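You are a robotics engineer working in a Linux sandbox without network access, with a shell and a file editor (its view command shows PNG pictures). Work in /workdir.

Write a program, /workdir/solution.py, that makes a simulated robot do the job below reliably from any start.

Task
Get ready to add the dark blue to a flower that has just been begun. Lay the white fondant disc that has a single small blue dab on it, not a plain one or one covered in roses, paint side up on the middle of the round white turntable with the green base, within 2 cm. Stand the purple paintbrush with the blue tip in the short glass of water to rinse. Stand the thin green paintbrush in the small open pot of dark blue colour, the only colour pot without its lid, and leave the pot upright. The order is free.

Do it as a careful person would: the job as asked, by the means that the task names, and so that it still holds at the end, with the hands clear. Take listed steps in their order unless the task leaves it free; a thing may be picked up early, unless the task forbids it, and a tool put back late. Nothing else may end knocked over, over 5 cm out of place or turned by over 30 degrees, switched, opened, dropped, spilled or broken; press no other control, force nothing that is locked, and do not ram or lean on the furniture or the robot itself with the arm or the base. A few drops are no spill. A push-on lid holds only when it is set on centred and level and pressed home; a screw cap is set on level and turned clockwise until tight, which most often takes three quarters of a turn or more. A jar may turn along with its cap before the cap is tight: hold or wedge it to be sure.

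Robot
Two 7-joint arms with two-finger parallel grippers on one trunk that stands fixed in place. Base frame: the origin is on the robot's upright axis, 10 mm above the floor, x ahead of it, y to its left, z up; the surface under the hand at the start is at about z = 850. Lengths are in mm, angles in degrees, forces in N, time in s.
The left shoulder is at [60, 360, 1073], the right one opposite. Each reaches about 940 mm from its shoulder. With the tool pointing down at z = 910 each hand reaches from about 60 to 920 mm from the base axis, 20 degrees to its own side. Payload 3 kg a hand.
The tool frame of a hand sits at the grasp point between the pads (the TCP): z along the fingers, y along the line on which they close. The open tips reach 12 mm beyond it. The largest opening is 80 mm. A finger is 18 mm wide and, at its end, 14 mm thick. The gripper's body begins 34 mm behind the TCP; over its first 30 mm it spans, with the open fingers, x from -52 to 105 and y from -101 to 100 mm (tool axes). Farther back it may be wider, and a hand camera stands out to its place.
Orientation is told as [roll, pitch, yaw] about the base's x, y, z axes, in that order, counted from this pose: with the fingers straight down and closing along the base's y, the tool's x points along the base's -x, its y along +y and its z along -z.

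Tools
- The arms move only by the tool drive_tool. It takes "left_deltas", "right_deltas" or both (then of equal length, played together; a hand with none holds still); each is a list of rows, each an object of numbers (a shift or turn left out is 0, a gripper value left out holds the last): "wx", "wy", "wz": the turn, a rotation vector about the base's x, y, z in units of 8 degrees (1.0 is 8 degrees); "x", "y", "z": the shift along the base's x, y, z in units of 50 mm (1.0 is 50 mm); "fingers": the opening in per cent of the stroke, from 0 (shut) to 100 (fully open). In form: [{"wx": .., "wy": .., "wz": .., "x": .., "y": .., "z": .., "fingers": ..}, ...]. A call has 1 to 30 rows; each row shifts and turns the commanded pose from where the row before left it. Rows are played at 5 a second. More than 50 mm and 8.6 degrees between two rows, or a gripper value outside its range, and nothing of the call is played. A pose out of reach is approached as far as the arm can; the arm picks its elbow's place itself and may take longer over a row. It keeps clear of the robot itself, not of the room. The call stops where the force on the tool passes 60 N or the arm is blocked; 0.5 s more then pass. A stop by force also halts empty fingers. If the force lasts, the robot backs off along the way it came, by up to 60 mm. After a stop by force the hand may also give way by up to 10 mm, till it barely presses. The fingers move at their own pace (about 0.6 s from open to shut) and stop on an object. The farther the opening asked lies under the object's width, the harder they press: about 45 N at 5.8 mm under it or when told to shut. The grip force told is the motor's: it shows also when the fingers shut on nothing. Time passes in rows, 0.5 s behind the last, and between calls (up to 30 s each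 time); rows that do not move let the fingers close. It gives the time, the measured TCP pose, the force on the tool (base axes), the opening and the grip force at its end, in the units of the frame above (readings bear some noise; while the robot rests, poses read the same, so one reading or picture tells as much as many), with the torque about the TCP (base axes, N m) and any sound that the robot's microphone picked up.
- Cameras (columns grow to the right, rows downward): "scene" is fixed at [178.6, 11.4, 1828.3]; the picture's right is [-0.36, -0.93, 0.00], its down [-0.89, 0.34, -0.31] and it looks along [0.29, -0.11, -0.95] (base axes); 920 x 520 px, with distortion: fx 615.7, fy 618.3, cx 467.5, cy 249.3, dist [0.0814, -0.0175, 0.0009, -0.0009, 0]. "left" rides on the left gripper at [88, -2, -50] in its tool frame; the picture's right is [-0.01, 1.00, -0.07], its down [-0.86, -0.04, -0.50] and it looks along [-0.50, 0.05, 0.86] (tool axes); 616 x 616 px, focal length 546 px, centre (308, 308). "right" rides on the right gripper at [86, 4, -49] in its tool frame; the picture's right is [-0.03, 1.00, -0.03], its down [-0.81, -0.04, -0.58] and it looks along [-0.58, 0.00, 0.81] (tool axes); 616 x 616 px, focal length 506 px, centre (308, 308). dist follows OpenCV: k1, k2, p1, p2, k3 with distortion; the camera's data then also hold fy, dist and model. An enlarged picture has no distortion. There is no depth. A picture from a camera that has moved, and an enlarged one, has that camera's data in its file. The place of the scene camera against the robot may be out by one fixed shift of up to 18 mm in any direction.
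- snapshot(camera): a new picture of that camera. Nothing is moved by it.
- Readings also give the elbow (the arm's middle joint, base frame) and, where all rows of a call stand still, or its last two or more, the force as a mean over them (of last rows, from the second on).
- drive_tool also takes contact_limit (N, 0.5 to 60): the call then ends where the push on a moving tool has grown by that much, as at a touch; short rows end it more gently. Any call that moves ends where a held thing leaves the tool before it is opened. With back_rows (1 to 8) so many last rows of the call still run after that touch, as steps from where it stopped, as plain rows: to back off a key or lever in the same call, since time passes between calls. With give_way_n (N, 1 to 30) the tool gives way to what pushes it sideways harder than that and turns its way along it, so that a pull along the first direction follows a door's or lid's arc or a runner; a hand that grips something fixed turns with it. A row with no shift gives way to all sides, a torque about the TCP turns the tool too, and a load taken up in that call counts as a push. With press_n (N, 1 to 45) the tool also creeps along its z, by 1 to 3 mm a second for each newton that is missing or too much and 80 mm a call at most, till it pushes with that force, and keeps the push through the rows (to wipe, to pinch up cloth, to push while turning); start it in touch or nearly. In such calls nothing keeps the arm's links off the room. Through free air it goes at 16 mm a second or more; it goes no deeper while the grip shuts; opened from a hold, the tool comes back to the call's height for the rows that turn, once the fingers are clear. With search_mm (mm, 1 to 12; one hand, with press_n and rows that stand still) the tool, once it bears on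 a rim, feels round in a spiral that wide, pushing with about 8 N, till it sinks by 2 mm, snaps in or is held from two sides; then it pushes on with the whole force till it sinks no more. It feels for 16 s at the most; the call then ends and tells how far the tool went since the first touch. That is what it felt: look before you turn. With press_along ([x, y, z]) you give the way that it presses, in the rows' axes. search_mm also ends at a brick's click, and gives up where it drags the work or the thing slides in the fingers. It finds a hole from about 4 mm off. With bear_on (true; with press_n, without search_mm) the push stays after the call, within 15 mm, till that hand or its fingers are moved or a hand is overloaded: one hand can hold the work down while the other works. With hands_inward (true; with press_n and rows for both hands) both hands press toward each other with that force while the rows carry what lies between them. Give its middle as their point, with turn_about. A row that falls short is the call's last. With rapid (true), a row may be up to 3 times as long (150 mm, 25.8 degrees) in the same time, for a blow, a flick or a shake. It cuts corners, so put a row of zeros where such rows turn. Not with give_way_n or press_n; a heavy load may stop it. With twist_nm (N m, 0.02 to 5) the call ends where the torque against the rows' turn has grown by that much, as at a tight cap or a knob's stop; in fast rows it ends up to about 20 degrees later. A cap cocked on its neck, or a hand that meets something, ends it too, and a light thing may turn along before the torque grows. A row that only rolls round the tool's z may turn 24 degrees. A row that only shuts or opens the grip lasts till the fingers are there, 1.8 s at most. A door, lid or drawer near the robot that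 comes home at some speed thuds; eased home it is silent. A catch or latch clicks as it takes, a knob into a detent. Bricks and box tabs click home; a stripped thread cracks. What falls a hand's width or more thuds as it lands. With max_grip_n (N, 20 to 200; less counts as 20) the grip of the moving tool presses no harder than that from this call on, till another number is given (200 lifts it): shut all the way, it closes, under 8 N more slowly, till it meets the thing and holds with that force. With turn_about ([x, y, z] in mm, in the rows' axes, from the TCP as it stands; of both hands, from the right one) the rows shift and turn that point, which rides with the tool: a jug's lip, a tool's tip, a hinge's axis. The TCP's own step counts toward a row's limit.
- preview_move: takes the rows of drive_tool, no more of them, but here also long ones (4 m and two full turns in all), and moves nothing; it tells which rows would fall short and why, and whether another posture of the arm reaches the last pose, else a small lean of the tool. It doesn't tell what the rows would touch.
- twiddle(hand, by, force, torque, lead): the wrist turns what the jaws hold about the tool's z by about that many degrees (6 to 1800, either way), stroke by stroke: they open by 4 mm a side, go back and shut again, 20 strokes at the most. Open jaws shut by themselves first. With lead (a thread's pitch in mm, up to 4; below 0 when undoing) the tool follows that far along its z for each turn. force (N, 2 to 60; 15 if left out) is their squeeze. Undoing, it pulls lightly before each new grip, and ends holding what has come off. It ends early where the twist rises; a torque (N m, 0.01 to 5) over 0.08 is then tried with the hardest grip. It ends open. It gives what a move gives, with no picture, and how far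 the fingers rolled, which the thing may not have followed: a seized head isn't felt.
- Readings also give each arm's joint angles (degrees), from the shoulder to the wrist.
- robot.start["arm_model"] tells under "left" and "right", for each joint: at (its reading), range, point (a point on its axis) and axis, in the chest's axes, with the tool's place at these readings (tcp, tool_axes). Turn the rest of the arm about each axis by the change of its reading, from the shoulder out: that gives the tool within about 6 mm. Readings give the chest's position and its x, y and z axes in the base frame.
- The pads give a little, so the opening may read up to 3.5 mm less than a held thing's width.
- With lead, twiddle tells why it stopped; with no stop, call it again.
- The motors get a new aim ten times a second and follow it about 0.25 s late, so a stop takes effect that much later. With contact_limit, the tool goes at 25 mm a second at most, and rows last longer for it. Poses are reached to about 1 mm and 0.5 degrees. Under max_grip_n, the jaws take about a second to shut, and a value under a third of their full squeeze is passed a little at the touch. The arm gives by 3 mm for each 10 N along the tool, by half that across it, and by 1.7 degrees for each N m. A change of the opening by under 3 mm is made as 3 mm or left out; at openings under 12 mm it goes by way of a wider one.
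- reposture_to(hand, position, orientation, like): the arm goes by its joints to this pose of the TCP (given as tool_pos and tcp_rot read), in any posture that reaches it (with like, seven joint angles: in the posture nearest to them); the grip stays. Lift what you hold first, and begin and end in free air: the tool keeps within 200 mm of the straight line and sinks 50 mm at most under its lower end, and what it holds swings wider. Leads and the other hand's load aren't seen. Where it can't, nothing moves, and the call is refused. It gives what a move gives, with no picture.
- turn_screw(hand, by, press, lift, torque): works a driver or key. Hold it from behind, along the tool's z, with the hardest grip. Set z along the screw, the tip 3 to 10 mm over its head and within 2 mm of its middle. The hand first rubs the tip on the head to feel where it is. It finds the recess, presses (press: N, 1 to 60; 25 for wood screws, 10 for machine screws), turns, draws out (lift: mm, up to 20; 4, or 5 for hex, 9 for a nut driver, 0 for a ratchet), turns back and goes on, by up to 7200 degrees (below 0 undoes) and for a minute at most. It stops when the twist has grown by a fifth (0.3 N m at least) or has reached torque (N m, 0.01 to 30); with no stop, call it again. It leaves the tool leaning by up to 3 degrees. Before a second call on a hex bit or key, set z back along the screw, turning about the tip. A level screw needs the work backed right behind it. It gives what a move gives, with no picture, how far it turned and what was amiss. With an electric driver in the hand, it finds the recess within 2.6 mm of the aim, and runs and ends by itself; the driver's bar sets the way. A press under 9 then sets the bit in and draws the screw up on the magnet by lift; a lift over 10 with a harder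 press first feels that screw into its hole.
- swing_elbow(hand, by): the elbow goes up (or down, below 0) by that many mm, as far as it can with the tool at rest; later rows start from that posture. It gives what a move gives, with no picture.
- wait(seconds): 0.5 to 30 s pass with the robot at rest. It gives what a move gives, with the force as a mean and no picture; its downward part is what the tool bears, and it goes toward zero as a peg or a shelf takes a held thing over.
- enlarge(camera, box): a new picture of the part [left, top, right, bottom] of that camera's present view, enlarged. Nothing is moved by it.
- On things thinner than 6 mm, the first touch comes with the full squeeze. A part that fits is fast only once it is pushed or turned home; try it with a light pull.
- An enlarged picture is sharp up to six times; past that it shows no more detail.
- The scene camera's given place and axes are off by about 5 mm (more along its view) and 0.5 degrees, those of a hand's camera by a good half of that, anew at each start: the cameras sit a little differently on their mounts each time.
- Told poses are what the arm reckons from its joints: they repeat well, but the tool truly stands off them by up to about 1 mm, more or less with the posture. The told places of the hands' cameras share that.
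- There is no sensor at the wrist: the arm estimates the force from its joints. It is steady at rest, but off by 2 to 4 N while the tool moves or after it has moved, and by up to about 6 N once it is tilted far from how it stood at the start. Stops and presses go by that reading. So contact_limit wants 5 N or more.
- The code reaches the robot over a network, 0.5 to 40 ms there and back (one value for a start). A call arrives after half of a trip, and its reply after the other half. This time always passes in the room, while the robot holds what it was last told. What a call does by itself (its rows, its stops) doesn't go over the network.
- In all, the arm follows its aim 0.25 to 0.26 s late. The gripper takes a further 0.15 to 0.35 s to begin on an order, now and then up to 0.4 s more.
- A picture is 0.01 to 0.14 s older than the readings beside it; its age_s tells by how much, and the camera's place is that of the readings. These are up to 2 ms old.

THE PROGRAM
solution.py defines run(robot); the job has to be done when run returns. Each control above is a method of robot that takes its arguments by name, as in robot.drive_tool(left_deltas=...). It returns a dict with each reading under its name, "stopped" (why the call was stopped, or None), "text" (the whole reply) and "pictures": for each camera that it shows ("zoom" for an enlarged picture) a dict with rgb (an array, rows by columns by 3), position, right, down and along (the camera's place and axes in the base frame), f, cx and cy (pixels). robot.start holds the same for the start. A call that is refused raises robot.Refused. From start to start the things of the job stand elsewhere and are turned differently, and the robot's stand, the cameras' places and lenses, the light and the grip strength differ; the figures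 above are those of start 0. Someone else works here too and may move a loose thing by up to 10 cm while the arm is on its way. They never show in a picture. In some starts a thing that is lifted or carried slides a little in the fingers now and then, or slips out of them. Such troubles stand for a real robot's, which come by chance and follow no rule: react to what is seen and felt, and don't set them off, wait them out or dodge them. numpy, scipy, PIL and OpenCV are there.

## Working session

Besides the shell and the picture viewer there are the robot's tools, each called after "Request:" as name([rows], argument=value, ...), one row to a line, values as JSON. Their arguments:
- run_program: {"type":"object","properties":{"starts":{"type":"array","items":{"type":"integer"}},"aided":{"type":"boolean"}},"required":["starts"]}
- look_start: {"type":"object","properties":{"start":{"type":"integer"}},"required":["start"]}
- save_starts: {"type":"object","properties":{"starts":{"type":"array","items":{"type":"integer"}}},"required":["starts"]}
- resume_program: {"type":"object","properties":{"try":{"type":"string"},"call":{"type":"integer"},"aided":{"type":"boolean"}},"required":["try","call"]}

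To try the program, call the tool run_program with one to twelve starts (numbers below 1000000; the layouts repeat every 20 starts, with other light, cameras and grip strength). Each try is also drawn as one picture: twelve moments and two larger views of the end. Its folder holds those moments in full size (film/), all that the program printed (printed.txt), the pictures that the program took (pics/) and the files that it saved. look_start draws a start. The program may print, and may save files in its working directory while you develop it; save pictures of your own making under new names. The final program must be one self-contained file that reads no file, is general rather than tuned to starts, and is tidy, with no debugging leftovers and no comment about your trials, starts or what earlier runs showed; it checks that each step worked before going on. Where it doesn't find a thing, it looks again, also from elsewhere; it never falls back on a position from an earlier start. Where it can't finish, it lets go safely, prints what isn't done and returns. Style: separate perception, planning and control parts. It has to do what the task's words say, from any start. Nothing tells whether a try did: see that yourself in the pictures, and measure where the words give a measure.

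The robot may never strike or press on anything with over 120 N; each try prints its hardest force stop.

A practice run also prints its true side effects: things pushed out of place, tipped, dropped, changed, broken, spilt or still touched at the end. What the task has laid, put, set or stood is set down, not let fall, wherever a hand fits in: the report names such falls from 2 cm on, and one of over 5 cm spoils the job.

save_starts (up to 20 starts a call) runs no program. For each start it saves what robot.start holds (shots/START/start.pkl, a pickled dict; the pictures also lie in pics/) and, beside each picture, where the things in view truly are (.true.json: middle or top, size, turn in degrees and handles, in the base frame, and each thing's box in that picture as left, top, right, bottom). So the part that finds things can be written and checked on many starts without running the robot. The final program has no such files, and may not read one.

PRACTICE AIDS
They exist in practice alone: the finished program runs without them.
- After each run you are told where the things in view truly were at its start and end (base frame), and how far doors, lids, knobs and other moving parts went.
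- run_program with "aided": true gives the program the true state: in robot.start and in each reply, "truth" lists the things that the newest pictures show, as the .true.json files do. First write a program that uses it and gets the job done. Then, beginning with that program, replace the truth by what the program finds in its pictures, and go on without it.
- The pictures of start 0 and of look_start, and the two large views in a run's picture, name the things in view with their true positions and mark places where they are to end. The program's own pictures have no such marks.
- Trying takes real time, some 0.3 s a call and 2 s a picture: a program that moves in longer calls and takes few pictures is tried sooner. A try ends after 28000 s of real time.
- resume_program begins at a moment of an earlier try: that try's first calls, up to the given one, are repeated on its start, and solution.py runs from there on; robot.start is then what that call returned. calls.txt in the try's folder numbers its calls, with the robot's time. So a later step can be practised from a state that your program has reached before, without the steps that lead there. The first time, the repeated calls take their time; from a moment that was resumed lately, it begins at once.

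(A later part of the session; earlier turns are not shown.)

View /workdir/runs/032_start128/film.png

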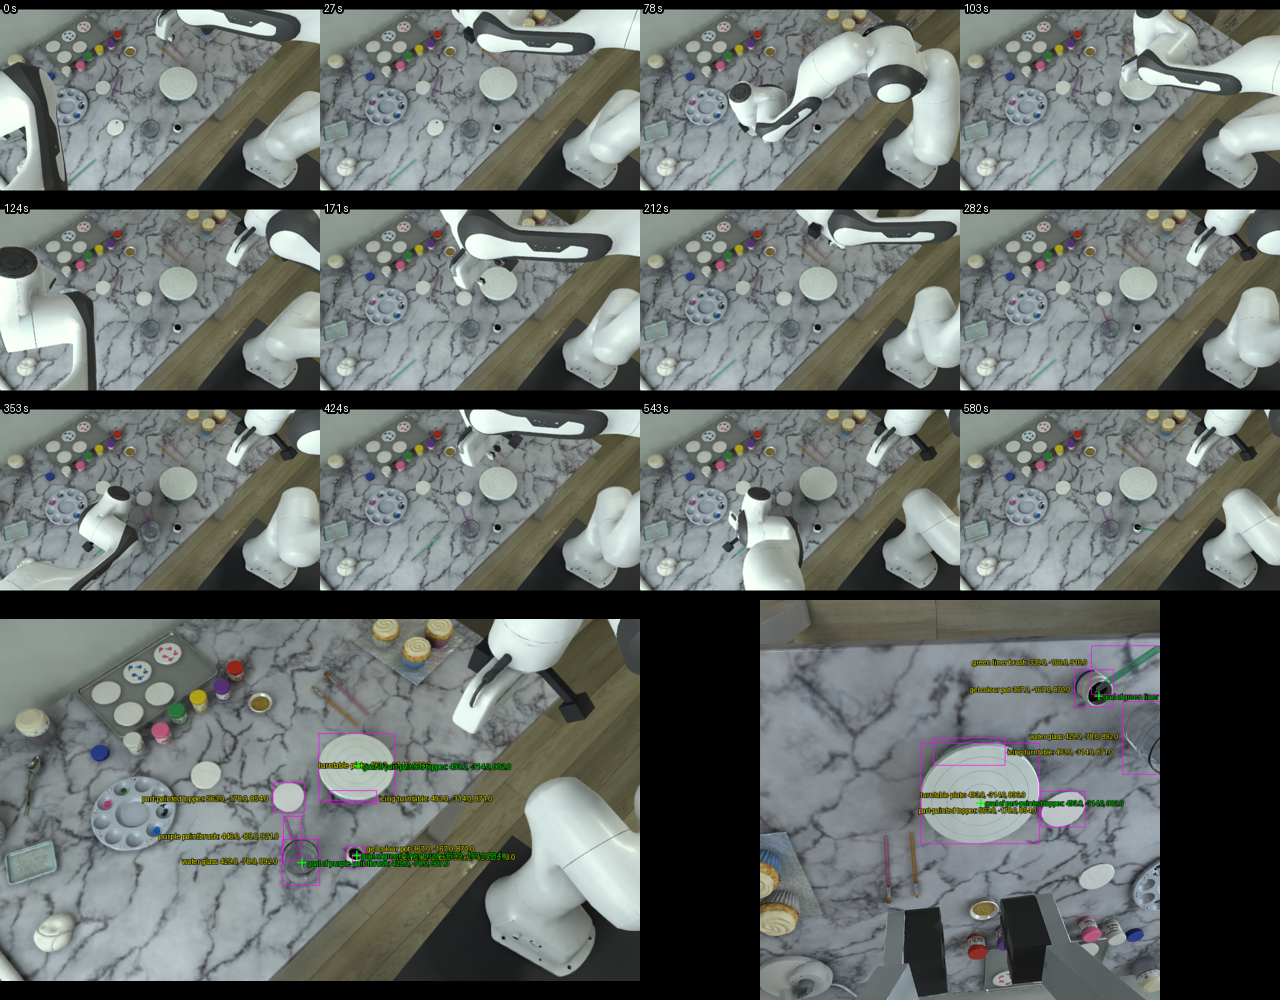

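```bash
cd /workdir; ls src dev; wc -l src/*.py; sed -n 1,620p solution.py
```

```text
dev:
_all.py
base.py
bexp.sh
build.sh
cal.py
ed.py
ends.py
exp_grip.py
exp_grip2.py
exp_grip3.py
exp_grip4.py
exp_grip5.py
exp_grip6.py
exp_pot.py
exp_slip.py
final_v1.py
grips.py
inhand.py
inject.py
lay20.npy
lay20.py
lib.py
mont.py
rearr.py
recorder.py
s1.txt
s2.txt
sm.py
spy.py
synth.py
t1.py
t2.py
t3.py
t4.py
t5.py
t6.py
t7.py
t8.py
t9.py
touch.py
tr.py
tracer.py
trc.sh

src:
00_head.py
10_geometry.py
15_things.py
20_view.py
30_find.py
35_checks.py
40_arm.py
50_plan.py
60_control.py
70_job.py
   18 src/00_head.py
  131 src/10_geometry.py
  107 src/15_things.py
  195 src/20_view.py
  273 src/30_find.py
   88 src/35_checks.py
   79 src/40_arm.py
  365 src/50_plan.py
  107 src/60_control.py
  425 src/70_job.py
 1788 total
"""Lay the dabbed fondant disc on the turntable, stand the purple brush in the
water glass and the green brush in the open colour pot.

Parts: geometry, perception (calibration and finding things), planning (arm
model, clearances, choice of grasps), control (moves and grips) and the job,
which looks, acts, checks and tries again.  Lengths are in mm, angles in degrees.
"""
import itertools
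from contextlib import suppress
from dataclasses import dataclass, field, replace
from functools import cached_property

import cv2
import numpy as np
from scipy import ndimage, optimize
from scipy.spatial import distance
from scipy.spatial.transform import Rotation


# =============================================================================
# Geometry
# =============================================================================

UP = np.array([0.0, 0.0, 1.0])
TOOL_DOWN = np.diag([-1.0, 1.0, -1.0])
HANDS = ("left", "right")
CAMERAS = (*HANDS, "scene")


def unit(v):
    return v / np.linalg.norm(v, axis=-1, keepdims=True)


def sin(angle):
    return np.sin(np.radians(angle))


def cos(angle):
    return np.cos(np.radians(angle))


def heading(angle):
    """The level unit vector(s) at that angle from the base's x."""
    return np.stack([cos(angle), sin(angle), np.zeros(np.shape(angle))], -1)


def bearing(v):
    return np.degrees(np.arctan2(v[..., 1], v[..., 0]))


def wrap(angle):
    return (angle + 180.0) % 360.0 - 180.0


def level_gap(a, b):
    return np.linalg.norm((np.asarray(a)[..., :2] - np.asarray(b)[..., :2]), axis=-1)


def at_height(point, z):
    return np.array([point[0], point[1], z], float)


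def turn(vector):
    """The rotation matrix of a rotation vector."""
    return Rotation.from_rotvec(vector, degrees=True).as_matrix()


def turn_between(start, end):
    return Rotation.from_matrix(end @ np.swapaxes(start, -1, -2)).as_rotvec(degrees=True)


def axes_from(x, z):
    return np.column_stack([x, np.cross(z, x), z])


def tool_axes(lean, yaw):
    """The tool pointing down, turned by yaw, then leant by a level rotation vector."""
    return turn(lean) @ turn(UP * yaw) @ TOOL_DOWN


def lean_and_yaw(axes):
    """The inverse of tool_axes, for one orientation or a stack of them."""
    side = np.cross(-UP, axes[..., 2])
    size = np.linalg.norm(side, axis=-1, keepdims=True)
    lean = side / np.maximum(size, 1e-9) * np.degrees(np.arctan2(size, -axes[..., 2:, 2]))
    return lean, bearing(-(turn(-lean) @ axes)[..., 0])


def box_corners(box):
    return np.array(list(itertools.product(*box)), float)


def ring_points(centre, radii, count=120):
    """Points on level circles, as an array of angles by radii."""
    return centre + heading(np.arange(count) * 360 / count)[:, None] * np.reshape(radii, (-1, 1))


def as_balls(points, radius):
    return np.column_stack([points, np.broadcast_to(radius, len(points))])


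@dataclass
class Pose:
    """A frame: its origin and its axes (as columns)."""
    origin: np.ndarray
    axes: np.ndarray

    def to_base(self, points):
        return np.asarray(points) @ self.axes.T + self.origin

    def to_local(self, points):
        return (np.asarray(points) - self.origin) @ self.axes

    def shifted(self, shift):
        return Pose(self.origin + shift, self.axes)

    def backed(self, by):
        """This pose drawn back along its own z."""
        return self.shifted(-by * self.axes[:, 2])

    def inverse(self):
        return Pose(-self.origin @ self.axes, self.axes.T)

    def __matmul__(self, other):
        return Pose(self.to_base(other.origin), self.axes @ other.axes)


# The hand as boxes ((x from, to), (y from, to), (z from, to)) in the tool frame.
FINGER_REACH = 12.0
FINGER_HALF_WIDTH = 9.0
FULL_OPENING = 80.0
HAND_BODY = (
    ((-22, 22), (-102, 102), (-60, -34)),
    ((-32, 32), (-104, 104), (-110, -60)),
    ((-53, -22), (-19, 19), (-90, -47)),
    ((74, 118), (-24, 24), (-90, -46)),
    ((22, 80), (-10, 10), (-105, -70)),
    ((-46, 46), (-92, 92), (-155, -105)),
)


def finger_boxes(opening):
    boxes = []
    for side in (-1, 1):
        for thickness, half_width, z in ((14, FINGER_HALF_WIDTH, (-8, FINGER_REACH)), (27, 11, (-34, -8))):
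            y = sorted((side * opening / 2, side * (opening / 2 + thickness)))
            boxes.append(((-half_width, half_width), tuple(y), z))
    return boxes


# =============================================================================
# The things of the job
# =============================================================================

@dataclass(frozen=True)
class RoundKind:
    name: str
    radius: float        # of the circle that shows at its top
    height: float
    girth: float         # its largest radius
    floor: float = 0.0   # of a vessel: the height of its bottom inside
    rest: float = 0.0    # of a vessel: how far off centre a brush that leans on the rim passes the mouth


@dataclass(frozen=True)
class BrushKind:
    name: str
    hue: float           # the direction of the handle's tint (see View.tint)
    bristle_hue: float
    head: float          # the length of ferrule and bristles
    ferrule: float = 27.3
    handle: float = 114.5


BLUE, ORANGE = 142.0, -58.0
DISC = RoundKind("dabbed disc", 34.5, 4.0, 35.5)
PLAIN_DISC = replace(DISC, name="other disc")
TURNTABLE = RoundKind("turntable", 79.0, 50.0, 80.0)
GLASS = RoundKind("water glass", 33.7, 80.0, 35.5, floor=8.0, rest=28.0)
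POT = RoundKind("open colour pot", 13.5, 36.0, 18.0, floor=2.0, rest=8.2)
PURPLE_BRUSH = BrushKind("purple brush", 43.0, BLUE, 35.0)
GREEN_BRUSH = BrushKind("green brush", -154.0, ORANGE, 38.0)
OTHER_BRUSHES = (BrushKind("pink brush", 18.0, ORANGE, 44.0), BrushKind("orange brush", ORANGE, ORANGE, 40.0))
BRUSH_RADIUS = 3.7
FONDANT_SQUEEZES = (1.5, 3.5, 4.7)   # openings under the disc's width, within what fondant springs back from
TALL = (GLASS, POT, TURNTABLE)
DESTINATION = {DISC: TURNTABLE, PURPLE_BRUSH: GLASS, GREEN_BRUSH: POT}


@dataclass
class Round:
    """A round thing, told by the middle of its top."""
    kind: RoundKind
    centre: np.ndarray
    score: float = 1.0

    @property
    def foot_z(self):
        return self.centre[2] - self.kind.height

    def carried(self, pose):
        return replace(self, centre=pose.to_base(self.centre))

    def shifted(self, shift):
        return replace(self, centre=self.centre + shift)

    def same_as(self, other, within):
        return level_gap(self.centre, other.centre) < within

    def balls(self):
        """Its top and wall as rows of x, y, z, radius."""
        circles = [(self.kind.girth, depth) for depth in np.arange(0, self.kind.height, 16)]
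        circles += [(radius, 0) for radius in np.arange(self.kind.girth - 16, 0, -16)]
        return as_balls(np.concatenate([ring_points(self.centre - depth * UP, radius, int(radius * 0.7) + 3)[:, 0]
                                        for radius, depth in circles]), 0.5)


@dataclass
class Brush:
    """A brush, told by its collar (where handle and ferrule meet) and the way to its tip."""
    kind: BrushKind
    collar: np.ndarray
    way: np.ndarray
    score: float = 1.0

    def point(self, from_tip):
        return self.collar + np.multiply.outer(self.kind.head - np.asarray(from_tip), self.way)

    @property
    def length(self):
        return self.kind.head + self.kind.handle

    @property
    def tip(self):
        return self.point(0)

    @property
    def centre(self):
        return self.point(self.length / 2)

    @property
    def foot_z(self):
        return self.centre[2] - BRUSH_RADIUS

    def carried(self, pose):
        return replace(self, collar=pose.to_base(self.collar), way=pose.axes @ self.way)

    def shifted(self, shift):
        return replace(self, collar=self.collar + shift)

    def same_as(self, other, within):
        return level_gap(self.centre, other.centre) < within and self.way @ other.way > 0.9

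    def balls(self):
        return as_balls(self.point(np.linspace(0, self.length, 20)), BRUSH_RADIUS)


# =============================================================================
# Perception: pictures and calibration
# =============================================================================

@dataclass
class Grid:
    """A level raster in the base frame: rows run along x, columns along y."""
    x: tuple
    y: tuple
    cell: float

    @classmethod
    def around(cls, point, reach, cell):
        return cls((point[0] - reach, point[0] + reach), (point[1] - reach, point[1] + reach), cell)

    @property
    def shape(self):
        return tuple(int((high - low) / self.cell) + 1 for low, high in (self.x, self.y))

    def place(self, row, column, z):
        x, y = self.x[0] + row * self.cell, self.y[0] + column * self.cell
        return np.stack(np.broadcast_arrays(x, y, z), -1).astype(float)

    def points(self, z):
        return self.place(*np.indices(self.shape), z)


WORK_AREA = Grid((210, 930), (-580, 540), 1.25)
ROUGH_TABLE_Z = 855.0


class View:
    """One picture, its camera's place, and which of its pixels the fingers leave free."""

    def __init__(self, camera, picture, tool=None, opening=None):
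        self.camera = camera
        self.tool = tool
        self.rgb = np.asarray(picture["rgb"], np.float32) + 4.0
        self.light = np.log(self.rgb.mean(2))
        axes = np.column_stack([picture["right"], picture["down"], picture["along"]])
        self.told = Pose(np.array(picture["position"], float), Rotation.from_matrix(axes).as_matrix())
        self.pose = self.told
        self.focal = np.array([picture["f"], picture.get("fy", picture["f"])], float)
        self.middle = np.array([picture["cx"], picture["cy"]], float) - 0.5
        self.distortion = np.array(picture.get("dist", np.zeros(5)), float)
        self.white = np.ones(3, np.float32)
        self.free = np.ones(self.light.shape, np.float32)
        if tool is not None:
            for box in finger_boxes(opening):
                self.hide(tool.to_base(box_corners(np.array(box) + [-3, 3])))

    def hide(self, points):
        hull = cv2.convexHull(np.clip(self.project(points), -5000, 5000).astype(np.int32))
        cv2.fillConvexPoly(self.free, hull, 0.0)

    def correct(self, offset):
        """Shift (first three numbers) and turn (last three) the camera in its own axes."""
        self.pose = self.told @ Pose(offset[:3], turn(offset[3:]))

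    def project(self, points):
        local = self.pose.to_local(points)
        flat = local[..., :2] / np.maximum(local[..., 2:], 1.0)
        if self.distortion.any():
            k1, k2, p1, p2, k3 = self.distortion
            r2 = np.minimum((flat ** 2).sum(-1, keepdims=True), 2.0)
            tangential = np.array([p2, p1])
            flat = flat * (1 + r2 * (k1 + r2 * (k2 + r2 * k3)) + 2 * flat @ tangential[:, None]) + r2 * tangential
        return flat * self.focal + self.middle

    def rays(self, pixels):
        flat = (np.reshape(pixels, (-1, 2)) - self.middle) / self.focal
        if self.distortion.any():
            flat = cv2.undistortPoints(flat[:, None], np.eye(3), self.distortion)[:, 0]
        return unit(np.column_stack([flat, np.ones(len(flat))]) @ self.pose.axes.T)

    def on_plane(self, pixels, z):
        rays = self.rays(pixels)
        return self.pose.origin + rays * ((z - self.pose.origin[2]) / rays[:, 2:])

    def sample(self, image, points):
        """The image's values at a 2-D array of points, and where these are in view."""
        pixels = np.clip(self.project(points), -99, 9999).astype(np.float32)
        values = cv2.remap(image, pixels, None, cv2.INTER_LINEAR, borderMode=cv2.BORDER_REPLICATE)
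        return values, cv2.remap(self.free, pixels, None, cv2.INTER_LINEAR) > 0.99

    def sees(self, points):
        return self.sample(self.free, np.reshape(points, (1, -1, 3)))[1][0]

    def footprint(self, z, cell):
        """The part of the work area at that height which this view takes in."""
        spots = replace(WORK_AREA, cell=20).points(z).reshape(-1, 3)
        spots = spots[self.sees(spots)]
        if not len(spots):
            return Grid.around(self.pose.origin, 100, cell)
        low, high = spots.min(0) - 40, spots.max(0) + 40
        return Grid((low[0], high[0]), (low[1], high[1]), cell)

    def pixel_size(self, point):
        return self.pose.to_local(point)[2] / self.focal[0]

    @cached_property
    def tint(self):
        """Red and blue against green, as logarithms; zero is the colour of the table."""
        logs = np.log(cv2.GaussianBlur(self.rgb, (0, 0), 0.8) / self.white)
        return logs[..., [0, 2]] - logs[..., [1]]


def blurred(image, sigma):
    return cv2.GaussianBlur(image, (0, 0), sigma)


def shrunk(mask, cells):
    return cv2.erode(mask.astype(np.uint8), np.ones((2 * cells + 1,) * 2, np.uint8)) > 0


def peak_offset(before, at, after):
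    """Where a parabola through three equally spaced values peaks, from the middle one."""
    return np.clip(0.5 * (before - after) / np.minimum(before - 2 * at + after, -1e-9), -1, 1)


def match_table(views, table_z, search):
    """Pixels that show the same spot of the table's pattern, for every pair of views."""
    grid = replace(WORK_AREA, cell=1.5)
    half, reach = 16, int(search / grid.cell)
    plans = []
    for view in views:
        light, seen = view.sample(view.light, grid.points(table_z))
        plans.append((blurred(light, 0.8) - blurred(light, 6), shrunk(seen, half)))
    edge = half + reach
    spots = list(itertools.product(*(range(edge, size - edge, 24) for size in grid.shape)))
    matches = []
    for a, b in itertools.combinations(range(len(views)), 2):
        found = []
        for row, column in spots:
            if not (plans[a][1][row, column] and plans[b][1][row, column]):
                continue
            patch = plans[a][0][row - half:row + half + 1, column - half:column + half + 1]
            window = plans[b][0][row - edge:row + edge + 1, column - edge:column + edge + 1]
            fit = cv2.matchTemplate(window, patch, cv2.TM_CCOEFF_NORMED)
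            r, c = np.unravel_index(fit.argmax(), fit.shape)
            if fit[r, c] > 0.85 and 0 < r < 2 * reach and 0 < c < 2 * reach:
                found.append((row, column, row + r - reach + peak_offset(*fit[r - 1:r + 2, c]),
                              column + c - reach + peak_offset(*fit[r, c - 1:c + 2])))
        if found:
            cells = np.array(found).T
            matches.append((views[a], views[a].project(grid.place(*cells[:2], table_z)),
                            views[b], views[b].project(grid.place(*cells[2:], table_z))))
    return matches


@dataclass
class Calibration:
    """The table's height, and each camera's true seat and colour cast."""
    table_z: float = ROUGH_TABLE_Z
    offsets: dict = field(default_factory=lambda: {camera: np.zeros(6) for camera in CAMERAS})
    whites: dict = field(default_factory=dict)

    def apply(self, view):
        view.correct(self.offsets[view.camera])
        view.white = self.whites.get(view.camera, view.white)
        return view

    def adjust(self, views, matches, tolerance):
        """Make the matched spots agree; tell the gaps that are left."""
        spread = np.concatenate([[15] * 3 + [1] * 3 if name == "scene" else [3, 3, 6] + [0.5] * 3 for name in CAMERAS])

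        def misses(values):
            self.table_z = values[0]
            self.offsets = dict(zip(CAMERAS, values[1:].reshape(-1, 6)))
            for view in views:
                self.apply(view)
            gaps = [(a.on_plane(in_a, self.table_z) - b.on_plane(in_b, self.table_z))[:, :2].ravel()
                    for a, in_a, b, in_b in matches]
            return np.concatenate(gaps + [0.3 * values[1:] / spread])

        guess = np.concatenate([[self.table_z]] + [self.offsets[camera] for camera in CAMERAS])
        best = optimize.least_squares(misses, guess, loss="cauchy", f_scale=tolerance,
                                      x_scale=np.r_[10, spread], max_nfev=40)
        return np.abs(misses(best.x))

    def fit(self, views):
        """Adjust until the table's pattern agrees in all views; tell whether it then does."""
        for search, tolerance in ((42, 3.0), (9, 0.5), (5, 0.25)):
            matches = match_table([self.apply(view) for view in views], self.table_z, search)
            left_over = self.adjust(views, matches, tolerance)
        spots = replace(WORK_AREA, x=(350, 750), y=(-400, 400), cell=5).points(self.table_z)
        for camera in {view.camera for view in views}:
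            samples = [view.sample(view.rgb, spots) for view in views if view.camera == camera]
            colours = np.concatenate([rgb[seen] for rgb, seen in samples])
            self.whites[camera] = np.median(colours / colours[:, 1:2], 0)
        for view in views:
            self.apply(view)
        return len(left_over) > 200 and np.median(left_over) < 0.8


# =============================================================================
# Perception: finding things
# =============================================================================

def colour_strength(tint, hue):
    """How strongly each pixel shows that hue."""
    along = tint[..., 0] * float(cos(hue)) + tint[..., 1] * float(sin(hue))
    aside = tint[..., 1] * float(cos(hue)) - tint[..., 0] * float(sin(hue))
    return along - np.abs(aside)


def best_peaks(score, spacing, least, count):
    rows, columns = np.nonzero((score == ndimage.maximum_filter(score, spacing)) & (score > least))
    order = np.argsort(-score[rows, columns])[:count]
    return list(zip(rows[order], columns[order]))


def correlate(image, kernel):
    return cv2.filter2D(image.astype(np.float32), -1, kernel.astype(np.float32), borderType=cv2.BORDER_CONSTANT)


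def ring_candidates(view, kind, table_z, count):
    """Places round which edges run in a circle of this kind's size, at this kind's height."""
    z = table_z + kind.height
    grid = view.footprint(z, 1.25)
    light, seen = view.sample(blurred(view.light, 0.8), grid.points(z))
    seen = shrunk(seen, 2)
    along_x, along_y = np.gradient(light - blurred(light, 4))
    slope = (along_x + 1j * along_y) * seen
    edges = slope ** 2 / (np.abs(slope) ** 2 + 0.02 ** 2)
    steps = np.arange(-int(kind.radius / grid.cell) - 6, int(kind.radius / grid.cell) + 7) * grid.cell
    spokes = steps[:, None] + 1j * steps
    ring = np.exp(-0.5 * ((np.abs(spokes) - kind.radius) / (0.6 + 0.015 * kind.radius)) ** 2)
    ring /= ring.sum()
    wanted = ring * np.exp(2j * np.angle(spokes))
    score = correlate(edges.real, wanted.real) + correlate(edges.imag, wanted.imag)
    score /= np.maximum(correlate(seen, ring), 0.6)
    return [grid.place(*peak, z) for peak in best_peaks(score, 15, 0.1, count)]


def fit_ring(view, kind, centre, reach=3.0, least_seen=0.55):
    """The kind's circle near a guess.  Its score is the share of it, in view, that shows clearly."""
    step, band = 0.2, 6.0
    radii = np.arange(max(1.0, kind.radius - band - reach), kind.radius + band + reach, step)
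    light, seen = view.sample(view.light, ring_points(centre, radii, 480))
    light = light.reshape(120, 4, -1).mean(1)
    seen = ndimage.minimum_filter1d(seen.reshape(120, 4, -1).all(1), 7, axis=1)
    sigma = max(0.3, 0.8 * view.pixel_size(centre)) / step
    if kind is GLASS:
        response = ndimage.gaussian_filter1d(light - light.mean(), max(sigma, 0.9 / step), axis=1, order=2)
    elif kind is POT:
        response = ndimage.gaussian_filter1d(np.exp(1.5 * light), sigma, axis=1, order=1)
        response *= np.where(radii < kind.radius + reach + 1, 1.0, 0.5)
    else:
        response = ndimage.gaussian_filter1d(light, sigma, axis=1, order=1)
        response = np.maximum(-response, 0.7 * response)
    usable = seen[:, np.abs(radii - kind.radius) < 1.5].all(1)
    if usable.mean() < least_seen:
        return None
    response = (np.maximum(response, 0) * seen)[usable]
    response /= response.max(1, keepdims=True) + 1e-9
    spokes = heading((np.arange(120)[usable] + 0.375) * 3)[:, :2]

    def trace(circles):
        """Where each spoke meets each circle (shift in x, shift in y, radius)."""
        along = circles[..., :2] @ spokes.T
        aside = (circles[..., :2] ** 2).sum(-1, keepdims=True) - along ** 2
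        return along + np.sqrt(np.maximum(circles[..., 2:] ** 2 - aside, 0))

    tolerance = 1.8 if kind.radius > 30 else 1.0
    shifts = np.arange(-reach, reach + 0.1, 0.5)
    circles = np.array(list(itertools.product(shifts, shifts, kind.radius * np.linspace(0.95, 1.05, 9))))
    columns = np.clip(np.rint((trace(circles) - radii[0]) / step).astype(int), 0, len(radii) - 1)
    votes = ndimage.gaussian_filter1d(response ** 2, 0.4 * tolerance / step, axis=1)
    circle = circles[votes[np.arange(len(spokes)), columns].sum(1).argmax()]
    near = response * (np.abs(radii - trace(circle)[:, None]) < tolerance)
    edge, clear = radii[near.argmax(1)], near.max(1) > 0.9
    circle = optimize.least_squares(lambda c: np.r_[(trace(c) - edge)[clear], 2 * (c[2] - kind.radius)], circle).x
    return Round(kind, centre + [circle[0], circle[1], 0], clear.mean())


def surface(view, centre, radii):
    """The usual tint of a round patch, and how mottled it is."""
    grid = Grid.around(centre, radii[1] + 6, 1.0)
    points = grid.points(centre[2])
    tint, seen = view.sample(view.tint, points)
    light = view.sample(view.light, points)[0]
    inside = shrunk(seen, 3) & (radii[0] <= level_gap(points, centre)) & (level_gap(points, centre) < radii[1])
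    if inside.sum() < 50:
        return np.zeros(2), np.inf
    return np.median(tint[inside], 0), np.median(np.abs(blurred(light, 1.5) - blurred(light, 4))[inside])


def clear_rings(view, kind, table_z, count):
    rings = [fit_ring(view, kind, centre) for centre in ring_candidates(view, kind, table_z, count)]
    return [ring for ring in rings if ring and ring.score > 0.6]


def find_turntables(view, table_z):
    return [ring for ring in clear_rings(view, TURNTABLE, table_z, 3)
            if surface(view, ring.centre, (42, 72))[1] < 0.012]


def find_glasses(view, table_z):
    """Dark rims with bluish water under them."""
    found = []
    for ring in clear_rings(view, GLASS, table_z, 4):
        red, blue = surface(view, ring.centre - 0.45 * GLASS.height * UP, (0, 25))[0]
        if 0.015 < blue - red < 0.25 and ring.score > 0.68:
            found.append(ring)
    return found


def has_single_dab(view, centre):
    """Whether the disc there bears one small blue spot and no other colour."""
    grid = Grid.around(centre, DISC.radius, 0.5)
    points = grid.points(centre[2])
    tint, seen = view.sample(view.tint, points)
    inside = seen & (level_gap(points, centre) < DISC.radius - 3)
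    tint = (tint - np.median(tint[inside], 0)) * inside[..., None]
    labels, _ = ndimage.label(colour_strength(tint, BLUE) > 0.2)
    dab = np.bincount(labels.ravel(), minlength=2)[1:].max() * grid.cell ** 2
    coloured = (np.linalg.norm(tint, axis=2) > 0.3).sum() * grid.cell ** 2
    return 25 < dab < 170 and coloured < 1.3 * dab + 15


def find_discs(view, table_z):
    """Smooth white discs lying at that height, the dabbed one and others."""
    found = []
    for ring in clear_rings(view, DISC, table_z, 8):
        (red, blue), mottle = surface(view, ring.centre, (0, 26))
        if mottle < 0.013 and -0.01 < red - blue < 0.2:
            found.append(ring if has_single_dab(view, ring.centre) else replace(ring, kind=PLAIN_DISC))
    return found


def holds_dark_colour(view, pot):
    """Whether the pot's mouth is much darker than its rim."""
    mouth, rim = np.sqrt(np.arange(8, 140, 12)), POT.radius + 1
    light, seen = view.sample(view.light, ring_points(pot.centre, np.r_[mouth, rim]))
    return seen.mean() > 0.6 and np.median(light[:, -1]) - np.percentile(light[:, :-1], 20) > 1.2


def find_pots(view, table_z):
    """Near-black spots in a white ring."""
    z = table_z + POT.height
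    grid = view.footprint(z, 1.25)
    light, seen = view.sample(view.light, grid.points(z - 6))
    spot = cv2.getStructuringElement(cv2.MORPH_ELLIPSE, (29, 29))
    hollow = blurred(cv2.morphologyEx(light, cv2.MORPH_BLACKHAT, spot) * seen, 5)
    pots = [fit_ring(view, POT, grid.place(*peak, z), reach=7) for peak in best_peaks(hollow, 21, 0.5, 5)]
    pots = [fit_ring(view, POT, pot.centre, reach=1) for pot in pots if pot]
    return [pot for pot in pots if pot and pot.score > 0.73 and holds_dark_colour(view, pot)]


def strip(view, image, origin, way, across, along, aside):
    """The image straightened along a line: rows run along it, columns across."""
    return view.sample(image, origin + along[:, None, None] * way + aside[:, None] * across)


def read_brush(view, kind, middle, way):
    """The brush that lies near a level line, if there is one, with the end that bears the bristles."""
    along, aside = np.arange(-130, 130, 0.5), np.arange(-9, 9.1, 0.5)
    core, flank = np.abs(aside) < 2.6, np.abs(aside) > 5.4
    for _ in range(3):
        across = np.cross(UP, way)
        tint, seen = strip(view, view.tint, middle, way, across, along, aside)
        tint = tint - ndimage.uniform_filter1d(np.median(tint[:, flank], 1, keepdims=True), 15, axis=0)
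```

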